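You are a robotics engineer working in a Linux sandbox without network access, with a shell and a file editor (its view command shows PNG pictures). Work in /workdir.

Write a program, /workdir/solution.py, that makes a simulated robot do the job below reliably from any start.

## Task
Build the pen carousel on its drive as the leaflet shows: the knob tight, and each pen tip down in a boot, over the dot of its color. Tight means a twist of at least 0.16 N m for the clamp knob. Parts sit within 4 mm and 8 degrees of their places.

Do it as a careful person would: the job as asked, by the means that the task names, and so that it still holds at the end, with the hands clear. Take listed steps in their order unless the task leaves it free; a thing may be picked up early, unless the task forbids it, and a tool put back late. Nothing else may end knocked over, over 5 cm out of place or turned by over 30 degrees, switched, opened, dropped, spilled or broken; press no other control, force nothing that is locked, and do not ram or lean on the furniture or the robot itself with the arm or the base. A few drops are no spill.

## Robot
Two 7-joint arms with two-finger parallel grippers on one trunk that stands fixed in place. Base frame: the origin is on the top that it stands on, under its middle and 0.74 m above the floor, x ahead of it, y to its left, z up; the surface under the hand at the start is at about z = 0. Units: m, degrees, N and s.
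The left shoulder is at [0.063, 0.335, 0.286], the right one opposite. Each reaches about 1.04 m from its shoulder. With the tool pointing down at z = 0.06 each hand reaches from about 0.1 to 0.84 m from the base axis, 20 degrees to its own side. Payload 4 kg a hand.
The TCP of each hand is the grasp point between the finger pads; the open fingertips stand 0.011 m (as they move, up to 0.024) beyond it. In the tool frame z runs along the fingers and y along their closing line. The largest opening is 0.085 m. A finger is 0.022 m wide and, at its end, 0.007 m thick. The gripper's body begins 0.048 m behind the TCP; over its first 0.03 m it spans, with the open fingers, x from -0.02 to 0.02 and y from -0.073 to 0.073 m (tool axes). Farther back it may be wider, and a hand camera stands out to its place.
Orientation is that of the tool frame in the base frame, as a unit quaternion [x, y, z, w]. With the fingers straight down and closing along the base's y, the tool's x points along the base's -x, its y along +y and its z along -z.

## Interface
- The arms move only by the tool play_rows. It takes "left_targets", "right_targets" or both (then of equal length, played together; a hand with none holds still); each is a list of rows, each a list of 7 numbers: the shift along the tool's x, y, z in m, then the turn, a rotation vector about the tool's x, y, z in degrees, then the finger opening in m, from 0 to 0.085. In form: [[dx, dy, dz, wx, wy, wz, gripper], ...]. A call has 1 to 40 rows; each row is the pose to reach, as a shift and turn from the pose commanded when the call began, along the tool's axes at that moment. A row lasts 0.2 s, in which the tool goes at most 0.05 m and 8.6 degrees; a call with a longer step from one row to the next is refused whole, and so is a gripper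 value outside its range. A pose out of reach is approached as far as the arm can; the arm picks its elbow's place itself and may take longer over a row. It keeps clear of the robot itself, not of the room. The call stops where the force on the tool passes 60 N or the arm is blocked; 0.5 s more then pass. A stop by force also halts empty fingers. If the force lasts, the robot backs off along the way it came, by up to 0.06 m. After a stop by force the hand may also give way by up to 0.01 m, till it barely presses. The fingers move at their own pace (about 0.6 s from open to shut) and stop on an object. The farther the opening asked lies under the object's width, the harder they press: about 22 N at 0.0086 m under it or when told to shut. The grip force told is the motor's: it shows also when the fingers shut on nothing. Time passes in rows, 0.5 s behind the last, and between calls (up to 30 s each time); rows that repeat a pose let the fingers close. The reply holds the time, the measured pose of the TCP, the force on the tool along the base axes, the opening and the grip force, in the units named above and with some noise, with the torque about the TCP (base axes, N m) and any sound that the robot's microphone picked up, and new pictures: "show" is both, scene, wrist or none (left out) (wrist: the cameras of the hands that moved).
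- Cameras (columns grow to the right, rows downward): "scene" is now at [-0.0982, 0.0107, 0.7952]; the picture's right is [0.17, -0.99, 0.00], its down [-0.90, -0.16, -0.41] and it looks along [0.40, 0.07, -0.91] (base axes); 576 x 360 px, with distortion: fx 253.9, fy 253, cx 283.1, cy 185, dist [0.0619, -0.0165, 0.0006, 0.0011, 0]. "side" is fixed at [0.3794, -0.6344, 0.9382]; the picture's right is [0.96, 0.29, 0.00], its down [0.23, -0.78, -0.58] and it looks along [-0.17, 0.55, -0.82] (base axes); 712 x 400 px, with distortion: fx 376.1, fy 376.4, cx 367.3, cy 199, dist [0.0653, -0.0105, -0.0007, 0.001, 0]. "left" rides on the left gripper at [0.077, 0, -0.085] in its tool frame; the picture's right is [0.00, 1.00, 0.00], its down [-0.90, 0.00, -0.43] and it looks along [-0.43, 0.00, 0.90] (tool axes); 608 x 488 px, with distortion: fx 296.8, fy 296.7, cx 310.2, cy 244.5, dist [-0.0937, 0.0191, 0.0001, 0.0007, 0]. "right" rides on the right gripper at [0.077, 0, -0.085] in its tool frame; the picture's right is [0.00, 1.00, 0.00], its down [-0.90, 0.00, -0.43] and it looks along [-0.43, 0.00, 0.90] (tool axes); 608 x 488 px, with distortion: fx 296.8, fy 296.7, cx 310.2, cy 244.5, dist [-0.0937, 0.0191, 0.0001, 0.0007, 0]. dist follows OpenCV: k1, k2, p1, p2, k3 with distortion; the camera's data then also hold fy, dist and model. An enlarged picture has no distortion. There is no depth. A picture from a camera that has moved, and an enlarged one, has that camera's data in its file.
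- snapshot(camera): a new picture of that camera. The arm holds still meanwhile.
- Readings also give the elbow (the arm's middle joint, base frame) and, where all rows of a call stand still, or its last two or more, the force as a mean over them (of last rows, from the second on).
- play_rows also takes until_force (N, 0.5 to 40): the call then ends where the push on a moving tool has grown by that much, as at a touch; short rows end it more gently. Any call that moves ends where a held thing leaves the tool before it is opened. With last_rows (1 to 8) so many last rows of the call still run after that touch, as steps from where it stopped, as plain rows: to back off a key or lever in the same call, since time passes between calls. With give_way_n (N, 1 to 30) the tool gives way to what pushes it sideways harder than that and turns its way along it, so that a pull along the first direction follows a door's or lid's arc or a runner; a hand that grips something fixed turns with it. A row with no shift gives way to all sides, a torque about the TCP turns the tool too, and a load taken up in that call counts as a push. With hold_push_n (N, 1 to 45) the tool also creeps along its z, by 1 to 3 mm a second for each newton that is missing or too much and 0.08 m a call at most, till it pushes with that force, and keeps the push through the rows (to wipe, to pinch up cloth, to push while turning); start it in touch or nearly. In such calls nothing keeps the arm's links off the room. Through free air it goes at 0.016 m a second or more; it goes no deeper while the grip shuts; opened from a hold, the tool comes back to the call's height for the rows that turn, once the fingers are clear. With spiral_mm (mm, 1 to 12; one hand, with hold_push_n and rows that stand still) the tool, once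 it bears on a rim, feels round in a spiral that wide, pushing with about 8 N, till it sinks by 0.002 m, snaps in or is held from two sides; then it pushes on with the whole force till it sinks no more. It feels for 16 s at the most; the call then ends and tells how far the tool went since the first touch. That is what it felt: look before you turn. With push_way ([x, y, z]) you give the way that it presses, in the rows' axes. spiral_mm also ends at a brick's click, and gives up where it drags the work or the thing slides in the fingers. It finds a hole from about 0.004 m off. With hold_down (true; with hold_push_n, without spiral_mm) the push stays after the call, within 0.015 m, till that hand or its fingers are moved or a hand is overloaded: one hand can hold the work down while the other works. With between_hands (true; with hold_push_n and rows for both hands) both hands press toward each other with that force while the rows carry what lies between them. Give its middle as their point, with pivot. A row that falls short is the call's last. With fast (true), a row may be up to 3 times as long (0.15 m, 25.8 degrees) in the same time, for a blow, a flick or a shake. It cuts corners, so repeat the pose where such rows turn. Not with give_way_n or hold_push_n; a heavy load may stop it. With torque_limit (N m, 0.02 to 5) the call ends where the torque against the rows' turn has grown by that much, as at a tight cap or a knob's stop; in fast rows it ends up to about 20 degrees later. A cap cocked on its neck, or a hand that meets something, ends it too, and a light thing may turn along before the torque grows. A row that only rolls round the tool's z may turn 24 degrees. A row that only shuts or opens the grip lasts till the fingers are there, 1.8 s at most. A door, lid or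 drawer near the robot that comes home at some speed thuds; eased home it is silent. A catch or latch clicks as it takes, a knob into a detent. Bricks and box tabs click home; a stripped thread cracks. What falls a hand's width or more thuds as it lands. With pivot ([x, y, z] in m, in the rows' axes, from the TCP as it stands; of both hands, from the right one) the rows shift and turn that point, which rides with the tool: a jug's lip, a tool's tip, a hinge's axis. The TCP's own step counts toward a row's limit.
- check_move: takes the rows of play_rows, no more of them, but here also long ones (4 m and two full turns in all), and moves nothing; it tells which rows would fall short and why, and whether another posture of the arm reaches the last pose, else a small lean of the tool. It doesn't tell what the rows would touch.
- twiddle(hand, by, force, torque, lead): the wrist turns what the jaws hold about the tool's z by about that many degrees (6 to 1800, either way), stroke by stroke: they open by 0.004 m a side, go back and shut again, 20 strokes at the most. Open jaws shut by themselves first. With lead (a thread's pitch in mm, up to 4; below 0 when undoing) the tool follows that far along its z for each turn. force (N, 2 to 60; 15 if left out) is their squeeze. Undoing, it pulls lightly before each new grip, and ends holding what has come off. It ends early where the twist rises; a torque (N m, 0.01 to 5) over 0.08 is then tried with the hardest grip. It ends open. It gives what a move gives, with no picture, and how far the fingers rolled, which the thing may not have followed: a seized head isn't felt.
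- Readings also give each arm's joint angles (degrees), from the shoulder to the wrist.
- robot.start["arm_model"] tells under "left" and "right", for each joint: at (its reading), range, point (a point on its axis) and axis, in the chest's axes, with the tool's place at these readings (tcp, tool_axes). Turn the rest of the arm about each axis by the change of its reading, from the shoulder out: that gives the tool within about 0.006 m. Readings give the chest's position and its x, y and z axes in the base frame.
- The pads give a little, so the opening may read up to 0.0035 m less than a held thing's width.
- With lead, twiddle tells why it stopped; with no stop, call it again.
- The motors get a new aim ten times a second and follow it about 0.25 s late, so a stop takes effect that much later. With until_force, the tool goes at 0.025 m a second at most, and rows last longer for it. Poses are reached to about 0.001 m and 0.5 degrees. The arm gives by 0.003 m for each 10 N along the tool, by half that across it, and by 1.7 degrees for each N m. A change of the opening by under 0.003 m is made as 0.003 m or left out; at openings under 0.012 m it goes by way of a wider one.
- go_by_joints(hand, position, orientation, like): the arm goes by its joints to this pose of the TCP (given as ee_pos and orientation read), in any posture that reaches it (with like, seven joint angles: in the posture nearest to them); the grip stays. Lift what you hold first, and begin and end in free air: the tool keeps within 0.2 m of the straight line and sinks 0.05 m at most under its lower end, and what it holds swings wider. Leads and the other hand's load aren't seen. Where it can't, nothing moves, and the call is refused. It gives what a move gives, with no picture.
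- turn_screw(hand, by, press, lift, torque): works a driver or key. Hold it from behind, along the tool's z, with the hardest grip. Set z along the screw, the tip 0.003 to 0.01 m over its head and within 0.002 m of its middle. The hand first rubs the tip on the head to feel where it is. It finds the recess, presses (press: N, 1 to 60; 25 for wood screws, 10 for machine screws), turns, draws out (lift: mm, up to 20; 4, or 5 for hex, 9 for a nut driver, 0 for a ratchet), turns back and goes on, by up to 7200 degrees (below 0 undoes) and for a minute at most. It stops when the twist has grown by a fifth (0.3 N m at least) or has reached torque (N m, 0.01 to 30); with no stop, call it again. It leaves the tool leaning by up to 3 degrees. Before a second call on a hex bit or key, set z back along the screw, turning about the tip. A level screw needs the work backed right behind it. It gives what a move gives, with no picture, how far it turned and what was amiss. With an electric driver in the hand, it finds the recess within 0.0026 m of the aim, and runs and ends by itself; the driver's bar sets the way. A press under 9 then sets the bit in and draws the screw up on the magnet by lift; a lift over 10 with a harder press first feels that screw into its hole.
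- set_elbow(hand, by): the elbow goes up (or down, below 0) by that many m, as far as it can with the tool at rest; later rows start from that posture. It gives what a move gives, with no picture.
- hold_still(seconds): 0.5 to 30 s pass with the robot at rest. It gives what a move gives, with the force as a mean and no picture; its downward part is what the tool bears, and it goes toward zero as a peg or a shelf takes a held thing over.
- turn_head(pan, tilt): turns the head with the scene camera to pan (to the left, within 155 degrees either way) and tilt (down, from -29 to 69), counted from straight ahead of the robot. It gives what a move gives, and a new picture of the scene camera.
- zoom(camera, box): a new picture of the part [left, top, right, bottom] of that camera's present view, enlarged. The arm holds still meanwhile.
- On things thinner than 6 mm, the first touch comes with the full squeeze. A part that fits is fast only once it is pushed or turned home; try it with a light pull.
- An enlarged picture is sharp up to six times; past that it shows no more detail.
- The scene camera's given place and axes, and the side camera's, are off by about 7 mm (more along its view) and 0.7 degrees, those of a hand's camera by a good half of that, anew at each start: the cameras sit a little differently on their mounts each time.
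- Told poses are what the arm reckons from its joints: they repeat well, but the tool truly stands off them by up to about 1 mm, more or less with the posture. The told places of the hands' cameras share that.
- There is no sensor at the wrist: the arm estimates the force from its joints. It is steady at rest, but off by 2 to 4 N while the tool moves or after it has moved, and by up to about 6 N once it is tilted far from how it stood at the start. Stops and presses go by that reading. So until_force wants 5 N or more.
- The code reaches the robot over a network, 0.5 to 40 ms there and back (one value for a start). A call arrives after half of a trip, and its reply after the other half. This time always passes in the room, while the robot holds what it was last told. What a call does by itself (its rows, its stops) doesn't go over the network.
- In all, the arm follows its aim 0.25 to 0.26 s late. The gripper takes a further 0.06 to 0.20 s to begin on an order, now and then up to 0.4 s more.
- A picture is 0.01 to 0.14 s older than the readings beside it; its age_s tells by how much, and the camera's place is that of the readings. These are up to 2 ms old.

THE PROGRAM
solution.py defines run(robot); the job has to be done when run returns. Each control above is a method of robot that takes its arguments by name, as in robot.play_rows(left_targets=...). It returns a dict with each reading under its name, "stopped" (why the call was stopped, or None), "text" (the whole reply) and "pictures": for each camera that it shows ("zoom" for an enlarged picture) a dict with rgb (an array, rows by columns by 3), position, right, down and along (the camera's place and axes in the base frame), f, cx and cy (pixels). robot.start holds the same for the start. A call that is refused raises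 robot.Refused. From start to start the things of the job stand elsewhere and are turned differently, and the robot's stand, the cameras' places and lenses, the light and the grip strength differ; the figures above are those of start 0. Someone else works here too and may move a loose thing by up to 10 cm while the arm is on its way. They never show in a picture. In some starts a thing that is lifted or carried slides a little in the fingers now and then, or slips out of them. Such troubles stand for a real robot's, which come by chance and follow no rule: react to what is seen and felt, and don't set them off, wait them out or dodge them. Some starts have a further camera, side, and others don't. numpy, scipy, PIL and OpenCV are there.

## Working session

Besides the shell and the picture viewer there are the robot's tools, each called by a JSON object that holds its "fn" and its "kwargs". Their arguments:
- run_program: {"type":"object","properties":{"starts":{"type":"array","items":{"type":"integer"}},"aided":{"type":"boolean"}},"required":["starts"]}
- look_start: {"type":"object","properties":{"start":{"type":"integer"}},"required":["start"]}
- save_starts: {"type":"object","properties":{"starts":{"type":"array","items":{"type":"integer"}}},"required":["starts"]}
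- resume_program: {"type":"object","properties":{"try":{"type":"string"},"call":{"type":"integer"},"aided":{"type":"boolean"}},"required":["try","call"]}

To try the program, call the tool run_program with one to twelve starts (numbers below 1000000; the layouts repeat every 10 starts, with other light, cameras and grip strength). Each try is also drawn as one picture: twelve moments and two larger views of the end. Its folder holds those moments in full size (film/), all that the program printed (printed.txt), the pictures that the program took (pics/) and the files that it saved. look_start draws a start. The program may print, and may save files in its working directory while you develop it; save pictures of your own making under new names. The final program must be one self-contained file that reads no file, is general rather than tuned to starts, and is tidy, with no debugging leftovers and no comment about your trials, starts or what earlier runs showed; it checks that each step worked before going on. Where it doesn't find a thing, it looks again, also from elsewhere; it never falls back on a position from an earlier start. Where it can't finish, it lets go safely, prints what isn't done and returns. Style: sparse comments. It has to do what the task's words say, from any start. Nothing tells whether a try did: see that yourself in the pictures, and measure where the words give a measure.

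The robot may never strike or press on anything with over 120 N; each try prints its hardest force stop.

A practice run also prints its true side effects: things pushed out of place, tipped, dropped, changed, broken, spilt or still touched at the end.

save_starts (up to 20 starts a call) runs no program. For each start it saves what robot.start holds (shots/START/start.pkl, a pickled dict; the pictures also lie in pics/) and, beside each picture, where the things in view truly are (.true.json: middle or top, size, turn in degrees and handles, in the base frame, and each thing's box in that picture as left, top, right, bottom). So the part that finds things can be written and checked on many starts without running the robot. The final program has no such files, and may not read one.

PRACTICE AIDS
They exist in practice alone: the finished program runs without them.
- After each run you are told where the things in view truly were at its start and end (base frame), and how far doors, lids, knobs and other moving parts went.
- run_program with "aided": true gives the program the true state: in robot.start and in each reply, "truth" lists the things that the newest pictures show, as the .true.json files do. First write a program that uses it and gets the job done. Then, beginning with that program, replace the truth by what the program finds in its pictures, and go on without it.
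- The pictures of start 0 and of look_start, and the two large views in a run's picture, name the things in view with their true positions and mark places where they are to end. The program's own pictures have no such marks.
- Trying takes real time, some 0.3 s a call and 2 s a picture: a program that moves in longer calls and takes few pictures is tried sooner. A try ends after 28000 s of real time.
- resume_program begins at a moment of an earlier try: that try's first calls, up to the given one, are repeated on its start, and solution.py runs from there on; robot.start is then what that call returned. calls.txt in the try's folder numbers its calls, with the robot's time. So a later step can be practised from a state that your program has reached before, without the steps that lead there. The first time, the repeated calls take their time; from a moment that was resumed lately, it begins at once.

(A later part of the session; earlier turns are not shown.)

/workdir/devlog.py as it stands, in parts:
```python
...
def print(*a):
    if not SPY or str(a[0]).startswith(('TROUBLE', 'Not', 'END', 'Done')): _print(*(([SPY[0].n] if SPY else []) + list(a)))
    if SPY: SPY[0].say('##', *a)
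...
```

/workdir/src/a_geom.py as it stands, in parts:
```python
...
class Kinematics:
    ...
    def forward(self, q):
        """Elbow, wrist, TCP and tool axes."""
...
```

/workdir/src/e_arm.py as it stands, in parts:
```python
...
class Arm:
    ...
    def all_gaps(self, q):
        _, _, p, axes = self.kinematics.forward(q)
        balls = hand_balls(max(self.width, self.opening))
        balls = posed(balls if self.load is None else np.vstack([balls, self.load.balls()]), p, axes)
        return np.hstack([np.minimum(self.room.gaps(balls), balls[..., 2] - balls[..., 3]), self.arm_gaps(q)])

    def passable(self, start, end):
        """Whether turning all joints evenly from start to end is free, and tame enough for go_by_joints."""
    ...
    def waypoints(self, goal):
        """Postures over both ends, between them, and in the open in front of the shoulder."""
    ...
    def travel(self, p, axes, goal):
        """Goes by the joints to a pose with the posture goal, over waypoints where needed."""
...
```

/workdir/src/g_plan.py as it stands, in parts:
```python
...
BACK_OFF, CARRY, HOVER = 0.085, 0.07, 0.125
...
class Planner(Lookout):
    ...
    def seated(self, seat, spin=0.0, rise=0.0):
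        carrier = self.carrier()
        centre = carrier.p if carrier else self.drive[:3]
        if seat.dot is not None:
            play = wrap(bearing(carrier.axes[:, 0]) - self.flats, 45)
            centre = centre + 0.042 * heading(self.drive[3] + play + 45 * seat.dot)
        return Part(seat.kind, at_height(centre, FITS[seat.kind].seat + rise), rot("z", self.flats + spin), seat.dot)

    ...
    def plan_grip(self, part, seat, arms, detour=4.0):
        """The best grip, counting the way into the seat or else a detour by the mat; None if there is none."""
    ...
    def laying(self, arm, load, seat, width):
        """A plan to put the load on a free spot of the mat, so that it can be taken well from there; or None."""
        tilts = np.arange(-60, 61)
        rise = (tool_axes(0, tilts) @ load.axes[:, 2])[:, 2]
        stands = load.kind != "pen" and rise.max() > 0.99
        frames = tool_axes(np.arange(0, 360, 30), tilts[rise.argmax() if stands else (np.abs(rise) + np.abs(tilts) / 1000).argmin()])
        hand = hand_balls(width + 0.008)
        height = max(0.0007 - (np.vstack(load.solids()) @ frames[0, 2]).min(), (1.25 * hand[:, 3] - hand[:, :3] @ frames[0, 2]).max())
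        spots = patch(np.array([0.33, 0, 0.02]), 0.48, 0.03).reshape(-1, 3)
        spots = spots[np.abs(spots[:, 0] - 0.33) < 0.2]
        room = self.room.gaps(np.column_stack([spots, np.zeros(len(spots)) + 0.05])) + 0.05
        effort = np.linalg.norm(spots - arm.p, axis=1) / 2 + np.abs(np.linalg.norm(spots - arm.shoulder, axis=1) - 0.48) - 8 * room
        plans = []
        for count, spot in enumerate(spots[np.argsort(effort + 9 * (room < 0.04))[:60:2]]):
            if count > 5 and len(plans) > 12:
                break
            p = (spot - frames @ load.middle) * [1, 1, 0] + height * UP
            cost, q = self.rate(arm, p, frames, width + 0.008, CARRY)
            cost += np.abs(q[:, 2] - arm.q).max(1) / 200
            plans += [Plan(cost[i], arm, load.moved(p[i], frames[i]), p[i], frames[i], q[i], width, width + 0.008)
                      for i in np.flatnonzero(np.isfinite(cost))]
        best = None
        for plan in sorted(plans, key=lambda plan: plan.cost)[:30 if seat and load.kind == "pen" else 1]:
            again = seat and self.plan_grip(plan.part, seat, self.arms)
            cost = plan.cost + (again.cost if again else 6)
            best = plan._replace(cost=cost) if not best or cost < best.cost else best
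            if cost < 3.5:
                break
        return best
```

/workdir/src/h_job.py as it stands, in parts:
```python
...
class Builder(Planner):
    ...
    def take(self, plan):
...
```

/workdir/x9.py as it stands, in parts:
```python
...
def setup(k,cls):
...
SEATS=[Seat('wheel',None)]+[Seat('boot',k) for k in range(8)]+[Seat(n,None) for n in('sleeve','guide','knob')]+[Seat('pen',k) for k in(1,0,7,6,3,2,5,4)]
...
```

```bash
    def look_at_load(s,arm): return True
    def look_at_carrier(s,arm): pass
    def confirm(s,arm,part): part.p[2]=FITS[part.kind].seat; part.fitted=True
    def review(s,kind): return len(s.circle(at_height(s.drive,.05)))==3
    def tighten(s): next(p for p in s.room.parts if p.kind=='knob').p[2]=.09
Arm.look=Arm.zoom=lambda *a:None
for k in map(int,sys.argv[1:]):
    job=setup(k,Dry); job.robot.arms={a.name:a for a in job.arms}; t=time.time()
    for a in job.arms: a.palette=types.SimpleNamespace(dots=pickle.load(open(f'v/room{k}.pkl','rb'))['dots'])
    try: job.build()
    except Trouble as e: print('FAILED',e)
    print('layout',k,'calls',job.robot.n,'clock',round(job.robot.o['clock']),'cpu',round(time.time()-t))
E
python - <<'E'
s=open('/workdir/x9.py').read().replace("    r.parts=[]\n","    r.parts=[]; r.rack=next(b for b in r.fixtures if b[6]==RACK_TOP)\n"); open('/workdir/x9.py','w').write(s)
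s=open('/workdir/sim.py').read().replace("w+(.003 if shut and w>.012 and w<.013 else .007 if shut else 0)","w+(.002 if shut and (abs(w-.012)<1e-5 or w==0) else .008 if shut else 0)").replace("shut=w<o[hand+'_width']-.005","shut=w<o[hand+'_width']-.004"); open('/workdir/sim.py','w').write(s)
E
(python x10.py 0 1 2 3 5 > v/o1.txt 2>&1 &  python x10.py 6 7 8 9 > v/o2.txt 2>&1; wait); cat v/o1.txt v/o2.txt | grep -E "layout|FAIL|TROUBLE|lay |Error|line|!!|pen.*(0.003|0.006) " | cut -c1-150
```

```text
lay [ 0.42   -0.15    0.0089] cost 1.9
lay [0.45   0.18   0.0102] cost 1.7
lay [0.45   0.24   0.0089] cost 2.9
take pen 6 left cost 8.3 [ 0.2989 -0.0918  0.0082] 0.003 0.015 15
lay [0.45   0.18   0.0375] cost 4.7
lay [0.42   0.21   0.0089] cost 2.5
lay [0.15   0.03   0.0098] cost 2.4
lay [ 0.45   -0.36    0.0089] cost 2.4
take pen 4 left cost 6.4 [ 0.2988 -0.1092  0.0084] 0.003 0.015 0
lay [ 0.15  -0.09   0.009] cost 2.7
layout 0 calls 350 clock 666 cpu 50
lay [0.39   0.21   0.0091] cost 2.3
lay [ 0.42   -0.39    0.0089] cost 3.3
lay [0.36   0.24   0.0089] cost 2.9
lay [ 0.39   -0.24    0.0089] cost 3.0
lay [0.39   0.21   0.0089] cost 3.7
layout 1 calls 326 clock 653 cpu 48
lay [ 0.45   -0.39    0.0089] cost 3.3
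lay [0.42 0.18 0.01] cost 2.7
take pen 6 left cost 7.7 [ 0.1744 -0.1043  0.0086] 0.003 0.01 0
lay [0.39  0.09  0.009] cost 2.2
lay [0.39   0.15   0.0102] cost 2.8
lay [ 0.42   -0.27    0.0105] cost 1.5
lay [ 0.42   -0.21    0.0094] cost 2.2
layout 2 calls 330 clock 644 cpu 50
lay [ 0.42   -0.27    0.0089] cost 3.1
layout 3 calls 260 clock 504 cpu 27
lay [0.45   0.15   0.0089] cost 1.9
lay [0.24   0.15   0.0105] cost 3.3
take pen 1 right cost 6.8 [ 0.2258 -0.0116  0.0083] 0.003 0.015 0
lay [0.15  0.09  0.009] cost 2.1
lay [ 0.42   -0.27    0.0089] cost 1.5
lay [ 0.45   -0.18    0.0089] cost 1.8
lay [ 0.45   -0.24    0.0204] cost 3.3
take pen 3 right cost 6.6 [ 0.2341 -0.3811  0.0084] 0.003 0.015 -30
lay [ 0.45   -0.36    0.0089] cost 2.6
layout 5 calls 332 clock 633 cpu 53
lay [0.24   0.09   0.0095] cost 1.6
lay [ 0.42   -0.48    0.0089] cost 1.8
lay [ 0.45   -0.3     0.0089] cost 3.2
lay [ 0.42   -0.3     0.0095] cost 2.1
lay [0.39   0.12   0.0089] cost 2.6
layout 6 calls 310 clock 612 cpu 36
lay [0.36   0.12   0.0089] cost 2.6
lay [0.39   0.09   0.0089] cost 2.1
take pen 0 right cost 6.7 [ 0.1865 -0.4226  0.0082] 0.003 0.015 -30
lay [ 0.51   -0.42    0.0089] cost 2.4
TROUBLE the right arm has no free way
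TROUBLE the right arm has no free way
lay [ 0.45   -0.48    0.0089] cost 6.4
TROUBLE the right arm has no free way
lay [ 0.48   -0.48    0.0089] cost 6.1
TROUBLE the right arm has no free way
lay [ 0.48   -0.48    0.0089] cost 6.1
TROUBLE the right arm has no free way
lay [ 0.48   -0.48    0.0089] cost 6.1
TROUBLE the right arm has no free way
lay [ 0.48   -0.48    0.0089] cost 6.1
TROUBLE the right arm has no free way
lay [ 0.48   -0.48    0.0089] cost 6.1
TROUBLE the right arm has no free way
lay [ 0.48   -0.48    0.0089] cost 6.1
TROUBLE the right arm has no free way
lay [ 0.48   -0.48    0.0089] cost 6.1
TROUBLE the right arm has no free way
lay [ 0.48   -0.48    0.0089] cost 6.1
TROUBLE the right arm has no free way
lay [ 0.48   -0.48    0.0089] cost 6.1
TROUBLE the right arm has no free way
lay [ 0.48   -0.48    0.0089] cost 6.1
TROUBLE the right arm has no free way
lay [ 0.48   -0.48    0.0089] cost 6.1
TROUBLE the right arm has no free way
lay [ 0.48   -0.48    0.0089] cost 6.1
TROUBLE the right arm has no free way
lay [ 0.48   -0.48    0.0089] cost 6.1
TROUBLE the right arm has no free way
lay [ 0.48   -0.48    0.0089] cost 6.1
TROUBLE the right arm has no free way
lay [ 0.48   -0.48    0.0089] cost 6.1
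TROUBLE the right arm has no free way
lay [ 0.48   -0.48    0.0089] cost 6.1
TROUBLE the right arm has no free way
lay [ 0.48   -0.48    0.0089] cost 6.1
TROUBLE the right arm has no free way
lay [ 0.48   -0.48    0.0089] cost 6.1
TROUBLE the right arm has no free way
FAILED the right arm has no free way
layout 7 calls 430 clock 691 cpu 47
lay [ 0.42   -0.42    0.0089] cost 1.5
lay [ 0.42   -0.36    0.0089] cost 3.0
take pen 7 right cost 6.2 [ 0.5141 -0.2695  0.0082] 0.003 0.015 -15
lay [ 0.45  -0.27   0.009] cost 1.8
lay [ 0.42   -0.3     0.0089] cost 2.9
lay [ 0.45   -0.3     0.0089] cost 2.4
take pen 4 right cost 6.5 [ 0.2566 -0.4347  0.0082] 0.003 0.015 -30
lay [ 0.42   -0.45    0.0089] cost 2.1
layout 8 calls 326 clock 630 cpu 41
lay [0.42   0.21   0.0089] cost 3.6
take pen 6 left cost 7.1 [ 0.4114 -0.0664  0.0084] 0.003 0.01 0
lay [0.45  0.18  0.009] cost 2.1
lay [ 0.42   -0.42    0.0089] cost 3.1
lay [0.42   0.15   0.0103] cost 1.8
lay [0.42   0.15   0.0089] cost 4.3
layout 9 calls 322 clock 622 cpu 63
```

```bash
cd /workdir && sed -i 's|(np.abs(rise) + np.abs(tilts) / 1000).argmin()|(np.abs(rise) + np.abs(tilts) / 300).argmin()|' src/g_plan.py && cat > z7.py <<'E'
from x9 import *
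job=setup(7,Builder); job.robot.arms={a.name:a for a in job.arms}; job.room.parts=[p for p in job.room.parts if p.kind=='pen']
for seat in SEATS[:12]:
    x=job.seated(seat); x.fitted=True; job.room.parts.append(x)
part=next(p for p in job.room.parts if p.kind=='pen' and p.dot==0); plan=job.plan_grip(part,None,job.arms); arm=plan.arm
arm.travel(plan.p-BACK_OFF*plan.axes[:,2],plan.axes,plan.q[0]); print(plan.q.round())
job.take(plan); print(arm.q.round(),arm.p)
lay=job.laying(arm,arm.load,None,arm.width); print(lay.q.round(),lay.p)
q=np.linspace(arm.q,lay.q[2],12); g=arm.all_gaps(q); print(g.min(1),g.argmin(1),g.shape); print(arm.kinematics.forward(q)[2])
W=arm.waypoints(lay.q[2]); print(len(W),arm.all_gaps(W).min(1).round(3),[int(arm.passable(arm.q,w)) for w in W],[int(arm.passable(w,lay.q[2])) for w in W])
E
python z7.py
```

```text
[[-68.  27.  -0. 127. -14.  54. -12.]
 [-65.  38.  -0. 137. -23.  35.  -4.]
 [-65.  25.  -0. 134. -17.  49. -12.]]
take pen 0 right cost 3.1 [ 0.1865 -0.4226  0.0082] 0.003 0.015 -30
[-56.  25.  11. 134. -21.  51.  -6.] [ 0.186  -0.4377  0.1044]
[[ -9.  26.  -0. 112.   0.  43.   9.]
 [ -9.  36.  -0. 116.   0.  28.   9.]
 [ -9.  27.  -0. 113.   0.  40.   9.]] [ 0.45   -0.39    0.0393]
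[0.0377 0.0378 0.0406 0.0442 0.0456 0.0489 0.041  0.0387 0.0424 0.05   0.05   0.05  ] [73 73 74 76 76 76 73 69 69  0  0  0] (12, 100)
[[ 0.186  -0.4377  0.1044]
 [ 0.1981 -0.4471  0.1005]
 [ 0.2136 -0.4554  0.0975]
 [ 0.2322 -0.4619  0.0951]
 [ 0.2538 -0.4661  0.0937]
 [ 0.278  -0.4674  0.093 ]
 [ 0.3044 -0.4652  0.0933]
 [ 0.3326 -0.4592  0.0945]
 [ 0.3618 -0.4489  0.0967]
 [ 0.3916 -0.434   0.0999]
 [ 0.4213 -0.4144  0.1041]
 [ 0.45   -0.39    0.1093]]
31 [0.05 0.05 0.05 0.05 0.05 0.05 0.05 0.05 0.05 0.05 0.05 0.05 0.05 0.05 0.05 0.05 0.05 0.05 0.05 0.05 0.05 0.05 0.05 0.05 0.05 0.05 0.05 0.05 0.05 0.05 0.05] [1, 1, 1, 1, 1, 1, 1, 1, 1, 1, 1, 1, 1, 1, 1, 1, 1, 1, 1, 1, 1, 1, 1, 1, 1, 1, 1, 1, 1, 1, 1] [1, 1, 1, 1, 1, 1, 1, 1, 1, 1, 0, 0, 0, 0, 0, 0, 0, 0, 0, 0, 0, 0, 0, 0, 1, 1, 1, 1, 0, 0, 0]
```

```bash
cd /workdir && ls && wc -l src/*.py && cat mk.sh t3.py devlog.py
```

```text
__pycache__
base.py
cal011.pkl
cal1.py
cal5.npy
dev.py
devlog.py
k0.py
lg.py
m1.py
meas.py
mk.sh
mont.py
pics
runs
shots
sim.py
solution.py
src
src_ctx3
start0
t1.py
t2.py
t3.py
tr.sh
v
x1.py
x10.py
x2.py
x3.py
x4.py
x5.py
x6.py
x7.py
x8.py
x9.py
y1.py
y2.py
y3.py
y4.py
y5.py
z1.py
z2.py
z3.py
z4.py
z5.py
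z6.py
z7.py
  112 src/a_geom.py
   80 src/b_room.py
  183 src/c_view.py
  359 src/d_parts.py
  198 src/e_arm.py
  263 src/f_survey.py
  156 src/g_plan.py
  317 src/h_job.py
 1668 total
#!/bin/sh
cat src/*.py devlog.py ${1:-t3.py} > solution.py && python -m py_compile solution.py
def run(robot):
    import traceback
    robot = Spy(robot); job = Builder(robot)
    try: job.build()
    except Exception as e:
        print('END', repr(e), [(f.name, f.lineno) for f in traceback.extract_tb(e.__traceback__)])
    finally: dump()


# ---- development only
import pickle, time as _time
np.set_printoptions(precision=4, suppress=True, linewidth=200)
LOG = []
class Spy:
    def __init__(s, robot):
        s.r = robot; s.Refused = robot.Refused; s.start = dict(robot.start); s.n = 0; s.t = s.start.get('clock', 0); s.last = s.start
        if 'arm_model' not in s.start or 'left' not in s.start.get('pictures', {}) or 'right' not in s.start.get('pictures', {}):
            z = pickle.load(open('/workdir/shots/0/start.pkl', 'rb'))
            s.start['arm_model'] = z['arm_model']; s.start['pictures'] = z['pictures']
        SPY.append(s); s.f = open('trace.txt', 'w'); s.truth = s.start.get('truth')
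    def say(s, *a):
        _print(*a, file=s.f); s.f.flush()
    def __getattr__(s, name):
        def call(**kw):
            try: o = getattr(s.r, name)(**kw)
            except s.Refused as e:
                s.say('   REFUSED', name, {k: np.round(v, 3) for k, v in kw.items() if k in ('position', 'like')}, e); raise
            s.n += 1
            h = kw.get('hand') or kw.get('camera') or ('left' if 'left_targets' in kw else 'right')
            if o.get('truth'): s.truth = o['truth']
            if name in ('zoom', 'snapshot'):
                pic = dict(o['pictures'].get('zoom') or o['pictures'][h])
                pic['rgb'] = cv2.imencode('.png', pic['rgb'])[1]
                LOG.append(dict(n=s.n, hand=h, pic=pic, truth=o.get('truth'), read={k[len(h) + 1:]: v for k, v in s.last.items() if k.startswith(h)}))
                s.say(s.n, name, h[0], kw.get('box'), '#', len(LOG) - 1)
            else:
                s.last = o; dt = o['clock'] - s.t; s.t = o['clock']
                opt = {k: v for k, v in kw.items() if k not in ('hand', 'left_targets', 'right_targets', 'position', 'orientation', 'like')}
                rows = kw.get(h + '_targets')
                s.say(s.n, name[:4], h[0], '%.0f+%.1f' % (s.t, dt), np.array(o[h + '_ee_pos']), 'q', np.round(o[h + '_joint angles']).astype(int), 'F', o[h + '_ft_force'], 'w', o[h + '_width'], o[h + '_finger_force'],
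                      (len(rows), np.round(np.array(rows[-1])[[0, 1, 2, 6]] * 1000, 1).tolist()) if rows else '', opt or '', o['stopped'] or '',
                      *[l for l in o['text'].split('\n') if l and not l.startswith(('clock', 'left_', 'right_', 'chest', 'head', 'stopped')) and 'joints allow' not in l])
            return o
        return call
_print = print
def print(*a):
    if not SPY or str(a[0]).startswith(('TROUBLE', 'Not', 'END', 'Done')): _print(*(([SPY[0].n] if SPY else []) + list(a)))
    if SPY: SPY[0].say('##', *a)
SPY = []
def dump(): pickle.dump(LOG, open('log.pkl', 'wb'))
```

```bash
cd /workdir && cat src/a_geom.py src/b_room.py
```

```text
import copy
import itertools
import math
from collections import namedtuple

import cv2
import numpy as np
from scipy import ndimage
from scipy.optimize import least_squares, linear_sum_assignment
from scipy.sparse.csgraph import dijkstra
from scipy.spatial.transform import Rotation

UP = np.array([0.0, 0.0, 1.0])


def rot(axis, degrees):
    """Rotation matrices about one axis; degrees may be an array."""
    a = np.radians(np.asarray(degrees, float))
    i = "xyz".index(axis)
    j, k = (i + 1) % 3, (i + 2) % 3
    m = np.zeros(a.shape + (3, 3))
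    m[..., i, i] = 1
    m[..., j, j] = m[..., k, k] = np.cos(a)
    m[..., k, j] = np.sin(a)
    m[..., j, k] = -np.sin(a)
    return m


def tool_axes(azimuth, tilt=0.0, roll=0.0):
    """Fingers down, camera side toward azimuth; a tilt below 0 swings the fingertips that way."""
    return rot("z", azimuth) @ rot("x", roll) @ rot("y", tilt) @ np.diag([1.0, -1.0, -1.0])


def heading(degrees):
    a = np.radians(np.asarray(degrees, float))
    return np.stack([np.cos(a), np.sin(a), np.zeros_like(a)], -1)


def bearing(v):
    return np.degrees(np.arctan2(v[..., 1], v[..., 0]))


def wrap(degrees, period=360.0):
    return (degrees + period / 2) % period - period / 2


def unit(v):
    return v / np.maximum(np.linalg.norm(v, axis=-1, keepdims=True), 1e-12)


def at_height(p, z):
    return np.array([p[0], p[1], z], float)


def apart(a, b):
    return float(np.hypot(a[0] - b[0], a[1] - b[1]))


class Kinematics:
    """The arm as a ball joint, an elbow and a ball joint."""

    def __init__(self, model, chest):
        points, axes = np.array(model["point"]), np.array(model["axis"])
        tcp, frame = np.array(model["tcp"]), np.array(model["tool_axes"]).T
        for j, angle in enumerate(model["at"]):
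            back = Rotation.from_rotvec(-axes[j] * angle, degrees=True).as_matrix()
            points[j + 1:] = (points[j + 1:] - points[j]) @ back.T + points[j]
            axes[j + 1:] = axes[j + 1:] @ back.T
            tcp, frame = back @ (tcp - points[j]) + points[j], back @ frame
        self.sign = np.sign(axes.sum(1))
        self.shoulder = np.array([points[0, 0], points[0, 1], points[1, 2]]) + chest
        self.length = np.diff([points[1, 2], points[3, 2], points[5, 2], tcp[2]])
        self.frame = np.round(frame)
        self.range = np.array(model["range"])

    def forward(self, q):
        """Elbow, wrist, TCP and tool axes."""
        a = q * self.sign
        m = rot("z", a[..., 0]) @ rot("y", a[..., 1]) @ rot("z", a[..., 2])
        elbow = self.shoulder + m[..., 2] * self.length[0]
        m = m @ rot("y", a[..., 3])
        wrist = elbow + m[..., 2] * self.length[1]
        m = m @ rot("z", a[..., 4]) @ rot("y", a[..., 5]) @ rot("z", a[..., 6])
        return elbow, wrist, wrist + m[..., 2] * self.length[2], m @ self.frame

    def inverse(self, p, axes, swivel):
        """Joint angles with the elbow that far from its highest place, and their room to the limits."""
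        upper, fore, hand = self.length
        reach = p - hand * axes[..., 2] - self.shoulder
        far = np.linalg.norm(reach, axis=-1, keepdims=True)
        way = reach / far
        along = (upper ** 2 - fore ** 2 + far ** 2) / (2 * far)
        out = np.sqrt(np.maximum(upper ** 2 - along ** 2, 1e-8))
        top = unit(UP - way * way[..., 2:])
        s = np.radians(np.asarray(swivel, float))[..., None]
        elbow = along * way + out * (np.cos(s) * top + np.sin(s) * np.cross(way, top))
        z, lower = unit(elbow), unit(reach - elbow)
        y = unit(np.cross(z, lower))
        m = np.stack([np.cross(y, z), y, z], -1)
        bend = np.degrees(np.arccos(np.clip((z * lower).sum(-1), -1, 1))) * (along < upper)[..., 0]
        rest = np.swapaxes(m @ rot("y", bend), -1, -2) @ axes @ self.frame.T
        a1, a2, a3 = self.ball(m, 2)
        a5, a6, a7 = self.ball(rest, 0)
        q = np.stack([a1, a2, a3, bend, a5, a6, a7], -1) * self.sign
        return q, np.minimum(q - self.range[:, 0], self.range[:, 1] - q)

    @staticmethod
    def ball(m, least):
        """The z-y-z angles of m, on the branch with the angle of that index within 90 degrees."""
        a = np.degrees([np.arctan2(m[..., 1, 2], m[..., 0, 2]), np.arccos(np.clip(m[..., 2, 2], -1, 1)),
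                        np.arctan2(m[..., 2, 1], -m[..., 2, 0])])
        return np.where(np.abs(a[least]) > 90, [wrap(a[0] + 180), -a[1], wrap(a[2] + 180)], a)


LENS = np.array([0.077, 0.0, -0.085])
LENS_AXES = np.array([[0, 1, 0], [-0.903, 0, -0.43], [-0.43, 0, 0.903]])
CELL = 0.004
GRID = np.stack(np.meshgrid(np.arange(-0.2, 0.9, CELL), np.arange(-0.8, 0.8, CELL), [0.0], indexing="ij"), -1)[:, :, 0]


def fingertip(opening):
    """How far the fingertips stand beyond the TCP."""
    return math.sqrt(0.057 ** 2 - (opening / 2 - 0.0055) ** 2) - 0.0323


def hand_balls(opening):
    """Balls (x, y, z, radius) in the tool frame that make up the gripper and its camera."""
    tip, y = fingertip(opening), opening / 2
    side = [(x, y + 0.0035, tip - z, 0.0035) for x in (-0.008, 0, 0.008) for z in (0.003, 0.009, 0.016, 0.024, 0.033)]
    side += [(x, y + 0.0085, tip - z, 0.005) for x in (-0.0065, 0, 0.0065) for z in (0.0115, 0.02, 0.03)]
    side += [(0, y + out, -0.031, 0.015) for out in (0.014, 0.022)]
    side += [(0, out, -z, 0.023) for out, z in ((0.018, 0.07), (0.018, 0.085), (0.05, 0.062), (0.05, 0.08))]
    body = [(0, 0, -z, 0.05) for z in (0.125, 0.165, 0.21, 0.26)]
    body += [(-0.036, 0, -0.103, 0.026), (0.055, 0, -0.11, 0.026), (0.083, 0, -0.1, 0.028)]
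    return np.vstack([side, np.array(side) * [1, -1, 1, 1], body])


def posed(balls, p, axes):
    centres = p[..., None, :] + balls[:, :3] @ np.swapaxes(axes, -1, -2)
    return np.concatenate([centres, np.broadcast_to(balls[:, 3:], centres.shape[:-1] + (1,))], -1)


def block(centre, top, radius=0.0, half=(0.0, 0.0), yaw=0.0):
    """An upright prism on a rectangle that is grown by radius."""
    return centre[0], centre[1], yaw, half[0], half[1], radius, top


def outside(prism, points):
    """Horizontal distance of points from a block, below 0 within its rounding."""
    x, y, yaw, length, width, radius, _ = prism
    c, s = math.cos(math.radians(yaw)), math.sin(math.radians(yaw))
    dx, dy = points[..., 0] - x, points[..., 1] - y
    return np.hypot(np.maximum(np.abs(c * dx + s * dy) - length, 0),
                    np.maximum(np.abs(c * dy - s * dx) - width, 0)) - radius


def rim(prism, z):
    x, y, yaw, length, width, radius, _ = prism
    corners = np.array([[i * length, j * width, 0] for i in (-1, 1) for j in (-1, 1)])
    return [x, y, z] + (corners[:, None] + radius * heading(np.arange(0, 360, 30))).reshape(-1, 3) @ rot("z", yaw).T


class Room:
    """What stands where: the robot's own posts, the fixtures, the parts, and all ground not seen to be free."""

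    def __init__(self):
        self.posts, self.fixtures, self.parts = [], [], []
        self.rack, self.wall = None, 0.5
        self.to_unknown = np.zeros(GRID.shape[:2])
        self.unknown_top = 0.2

    def blocks(self, skip=None):
        return self.fixtures + [b for part in self.parts if part is not skip for b in part.blocks()]

    def free_radius(self, points):
        cells = (points[..., :2] - GRID[0, 0, :2]) / CELL
        return ndimage.map_coordinates(self.to_unknown, cells.reshape(-1, 2).T, order=1).reshape(cells.shape[:-1])

    def gaps(self, balls, skip=None):
        """Distance of each ball from the nearest thing, up to 0.05."""
        flat = balls.reshape(-1, 4)
        z, radius = flat[:, 2], flat[:, 3]
        gap = np.hypot(self.free_radius(flat), np.maximum(z - self.unknown_top, 0))
        gap = np.minimum(gap, np.minimum(self.wall - flat[:, 1], radius + 0.05))
        for prisms in (self.posts, self.blocks(skip)):
            low = np.flatnonzero(z - radius < max([b[6] for b in prisms], default=0) + 0.05)
            near, least = flat[low], gap[low]
            for prism in prisms:
                across, over = outside(prism, near), near[:, 2] - prism[6]
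                least = np.minimum(least, np.hypot(np.maximum(across, 0), np.maximum(over, 0)))
            gap[low] = least
        return (gap - radius).reshape(balls.shape[:-1])
```

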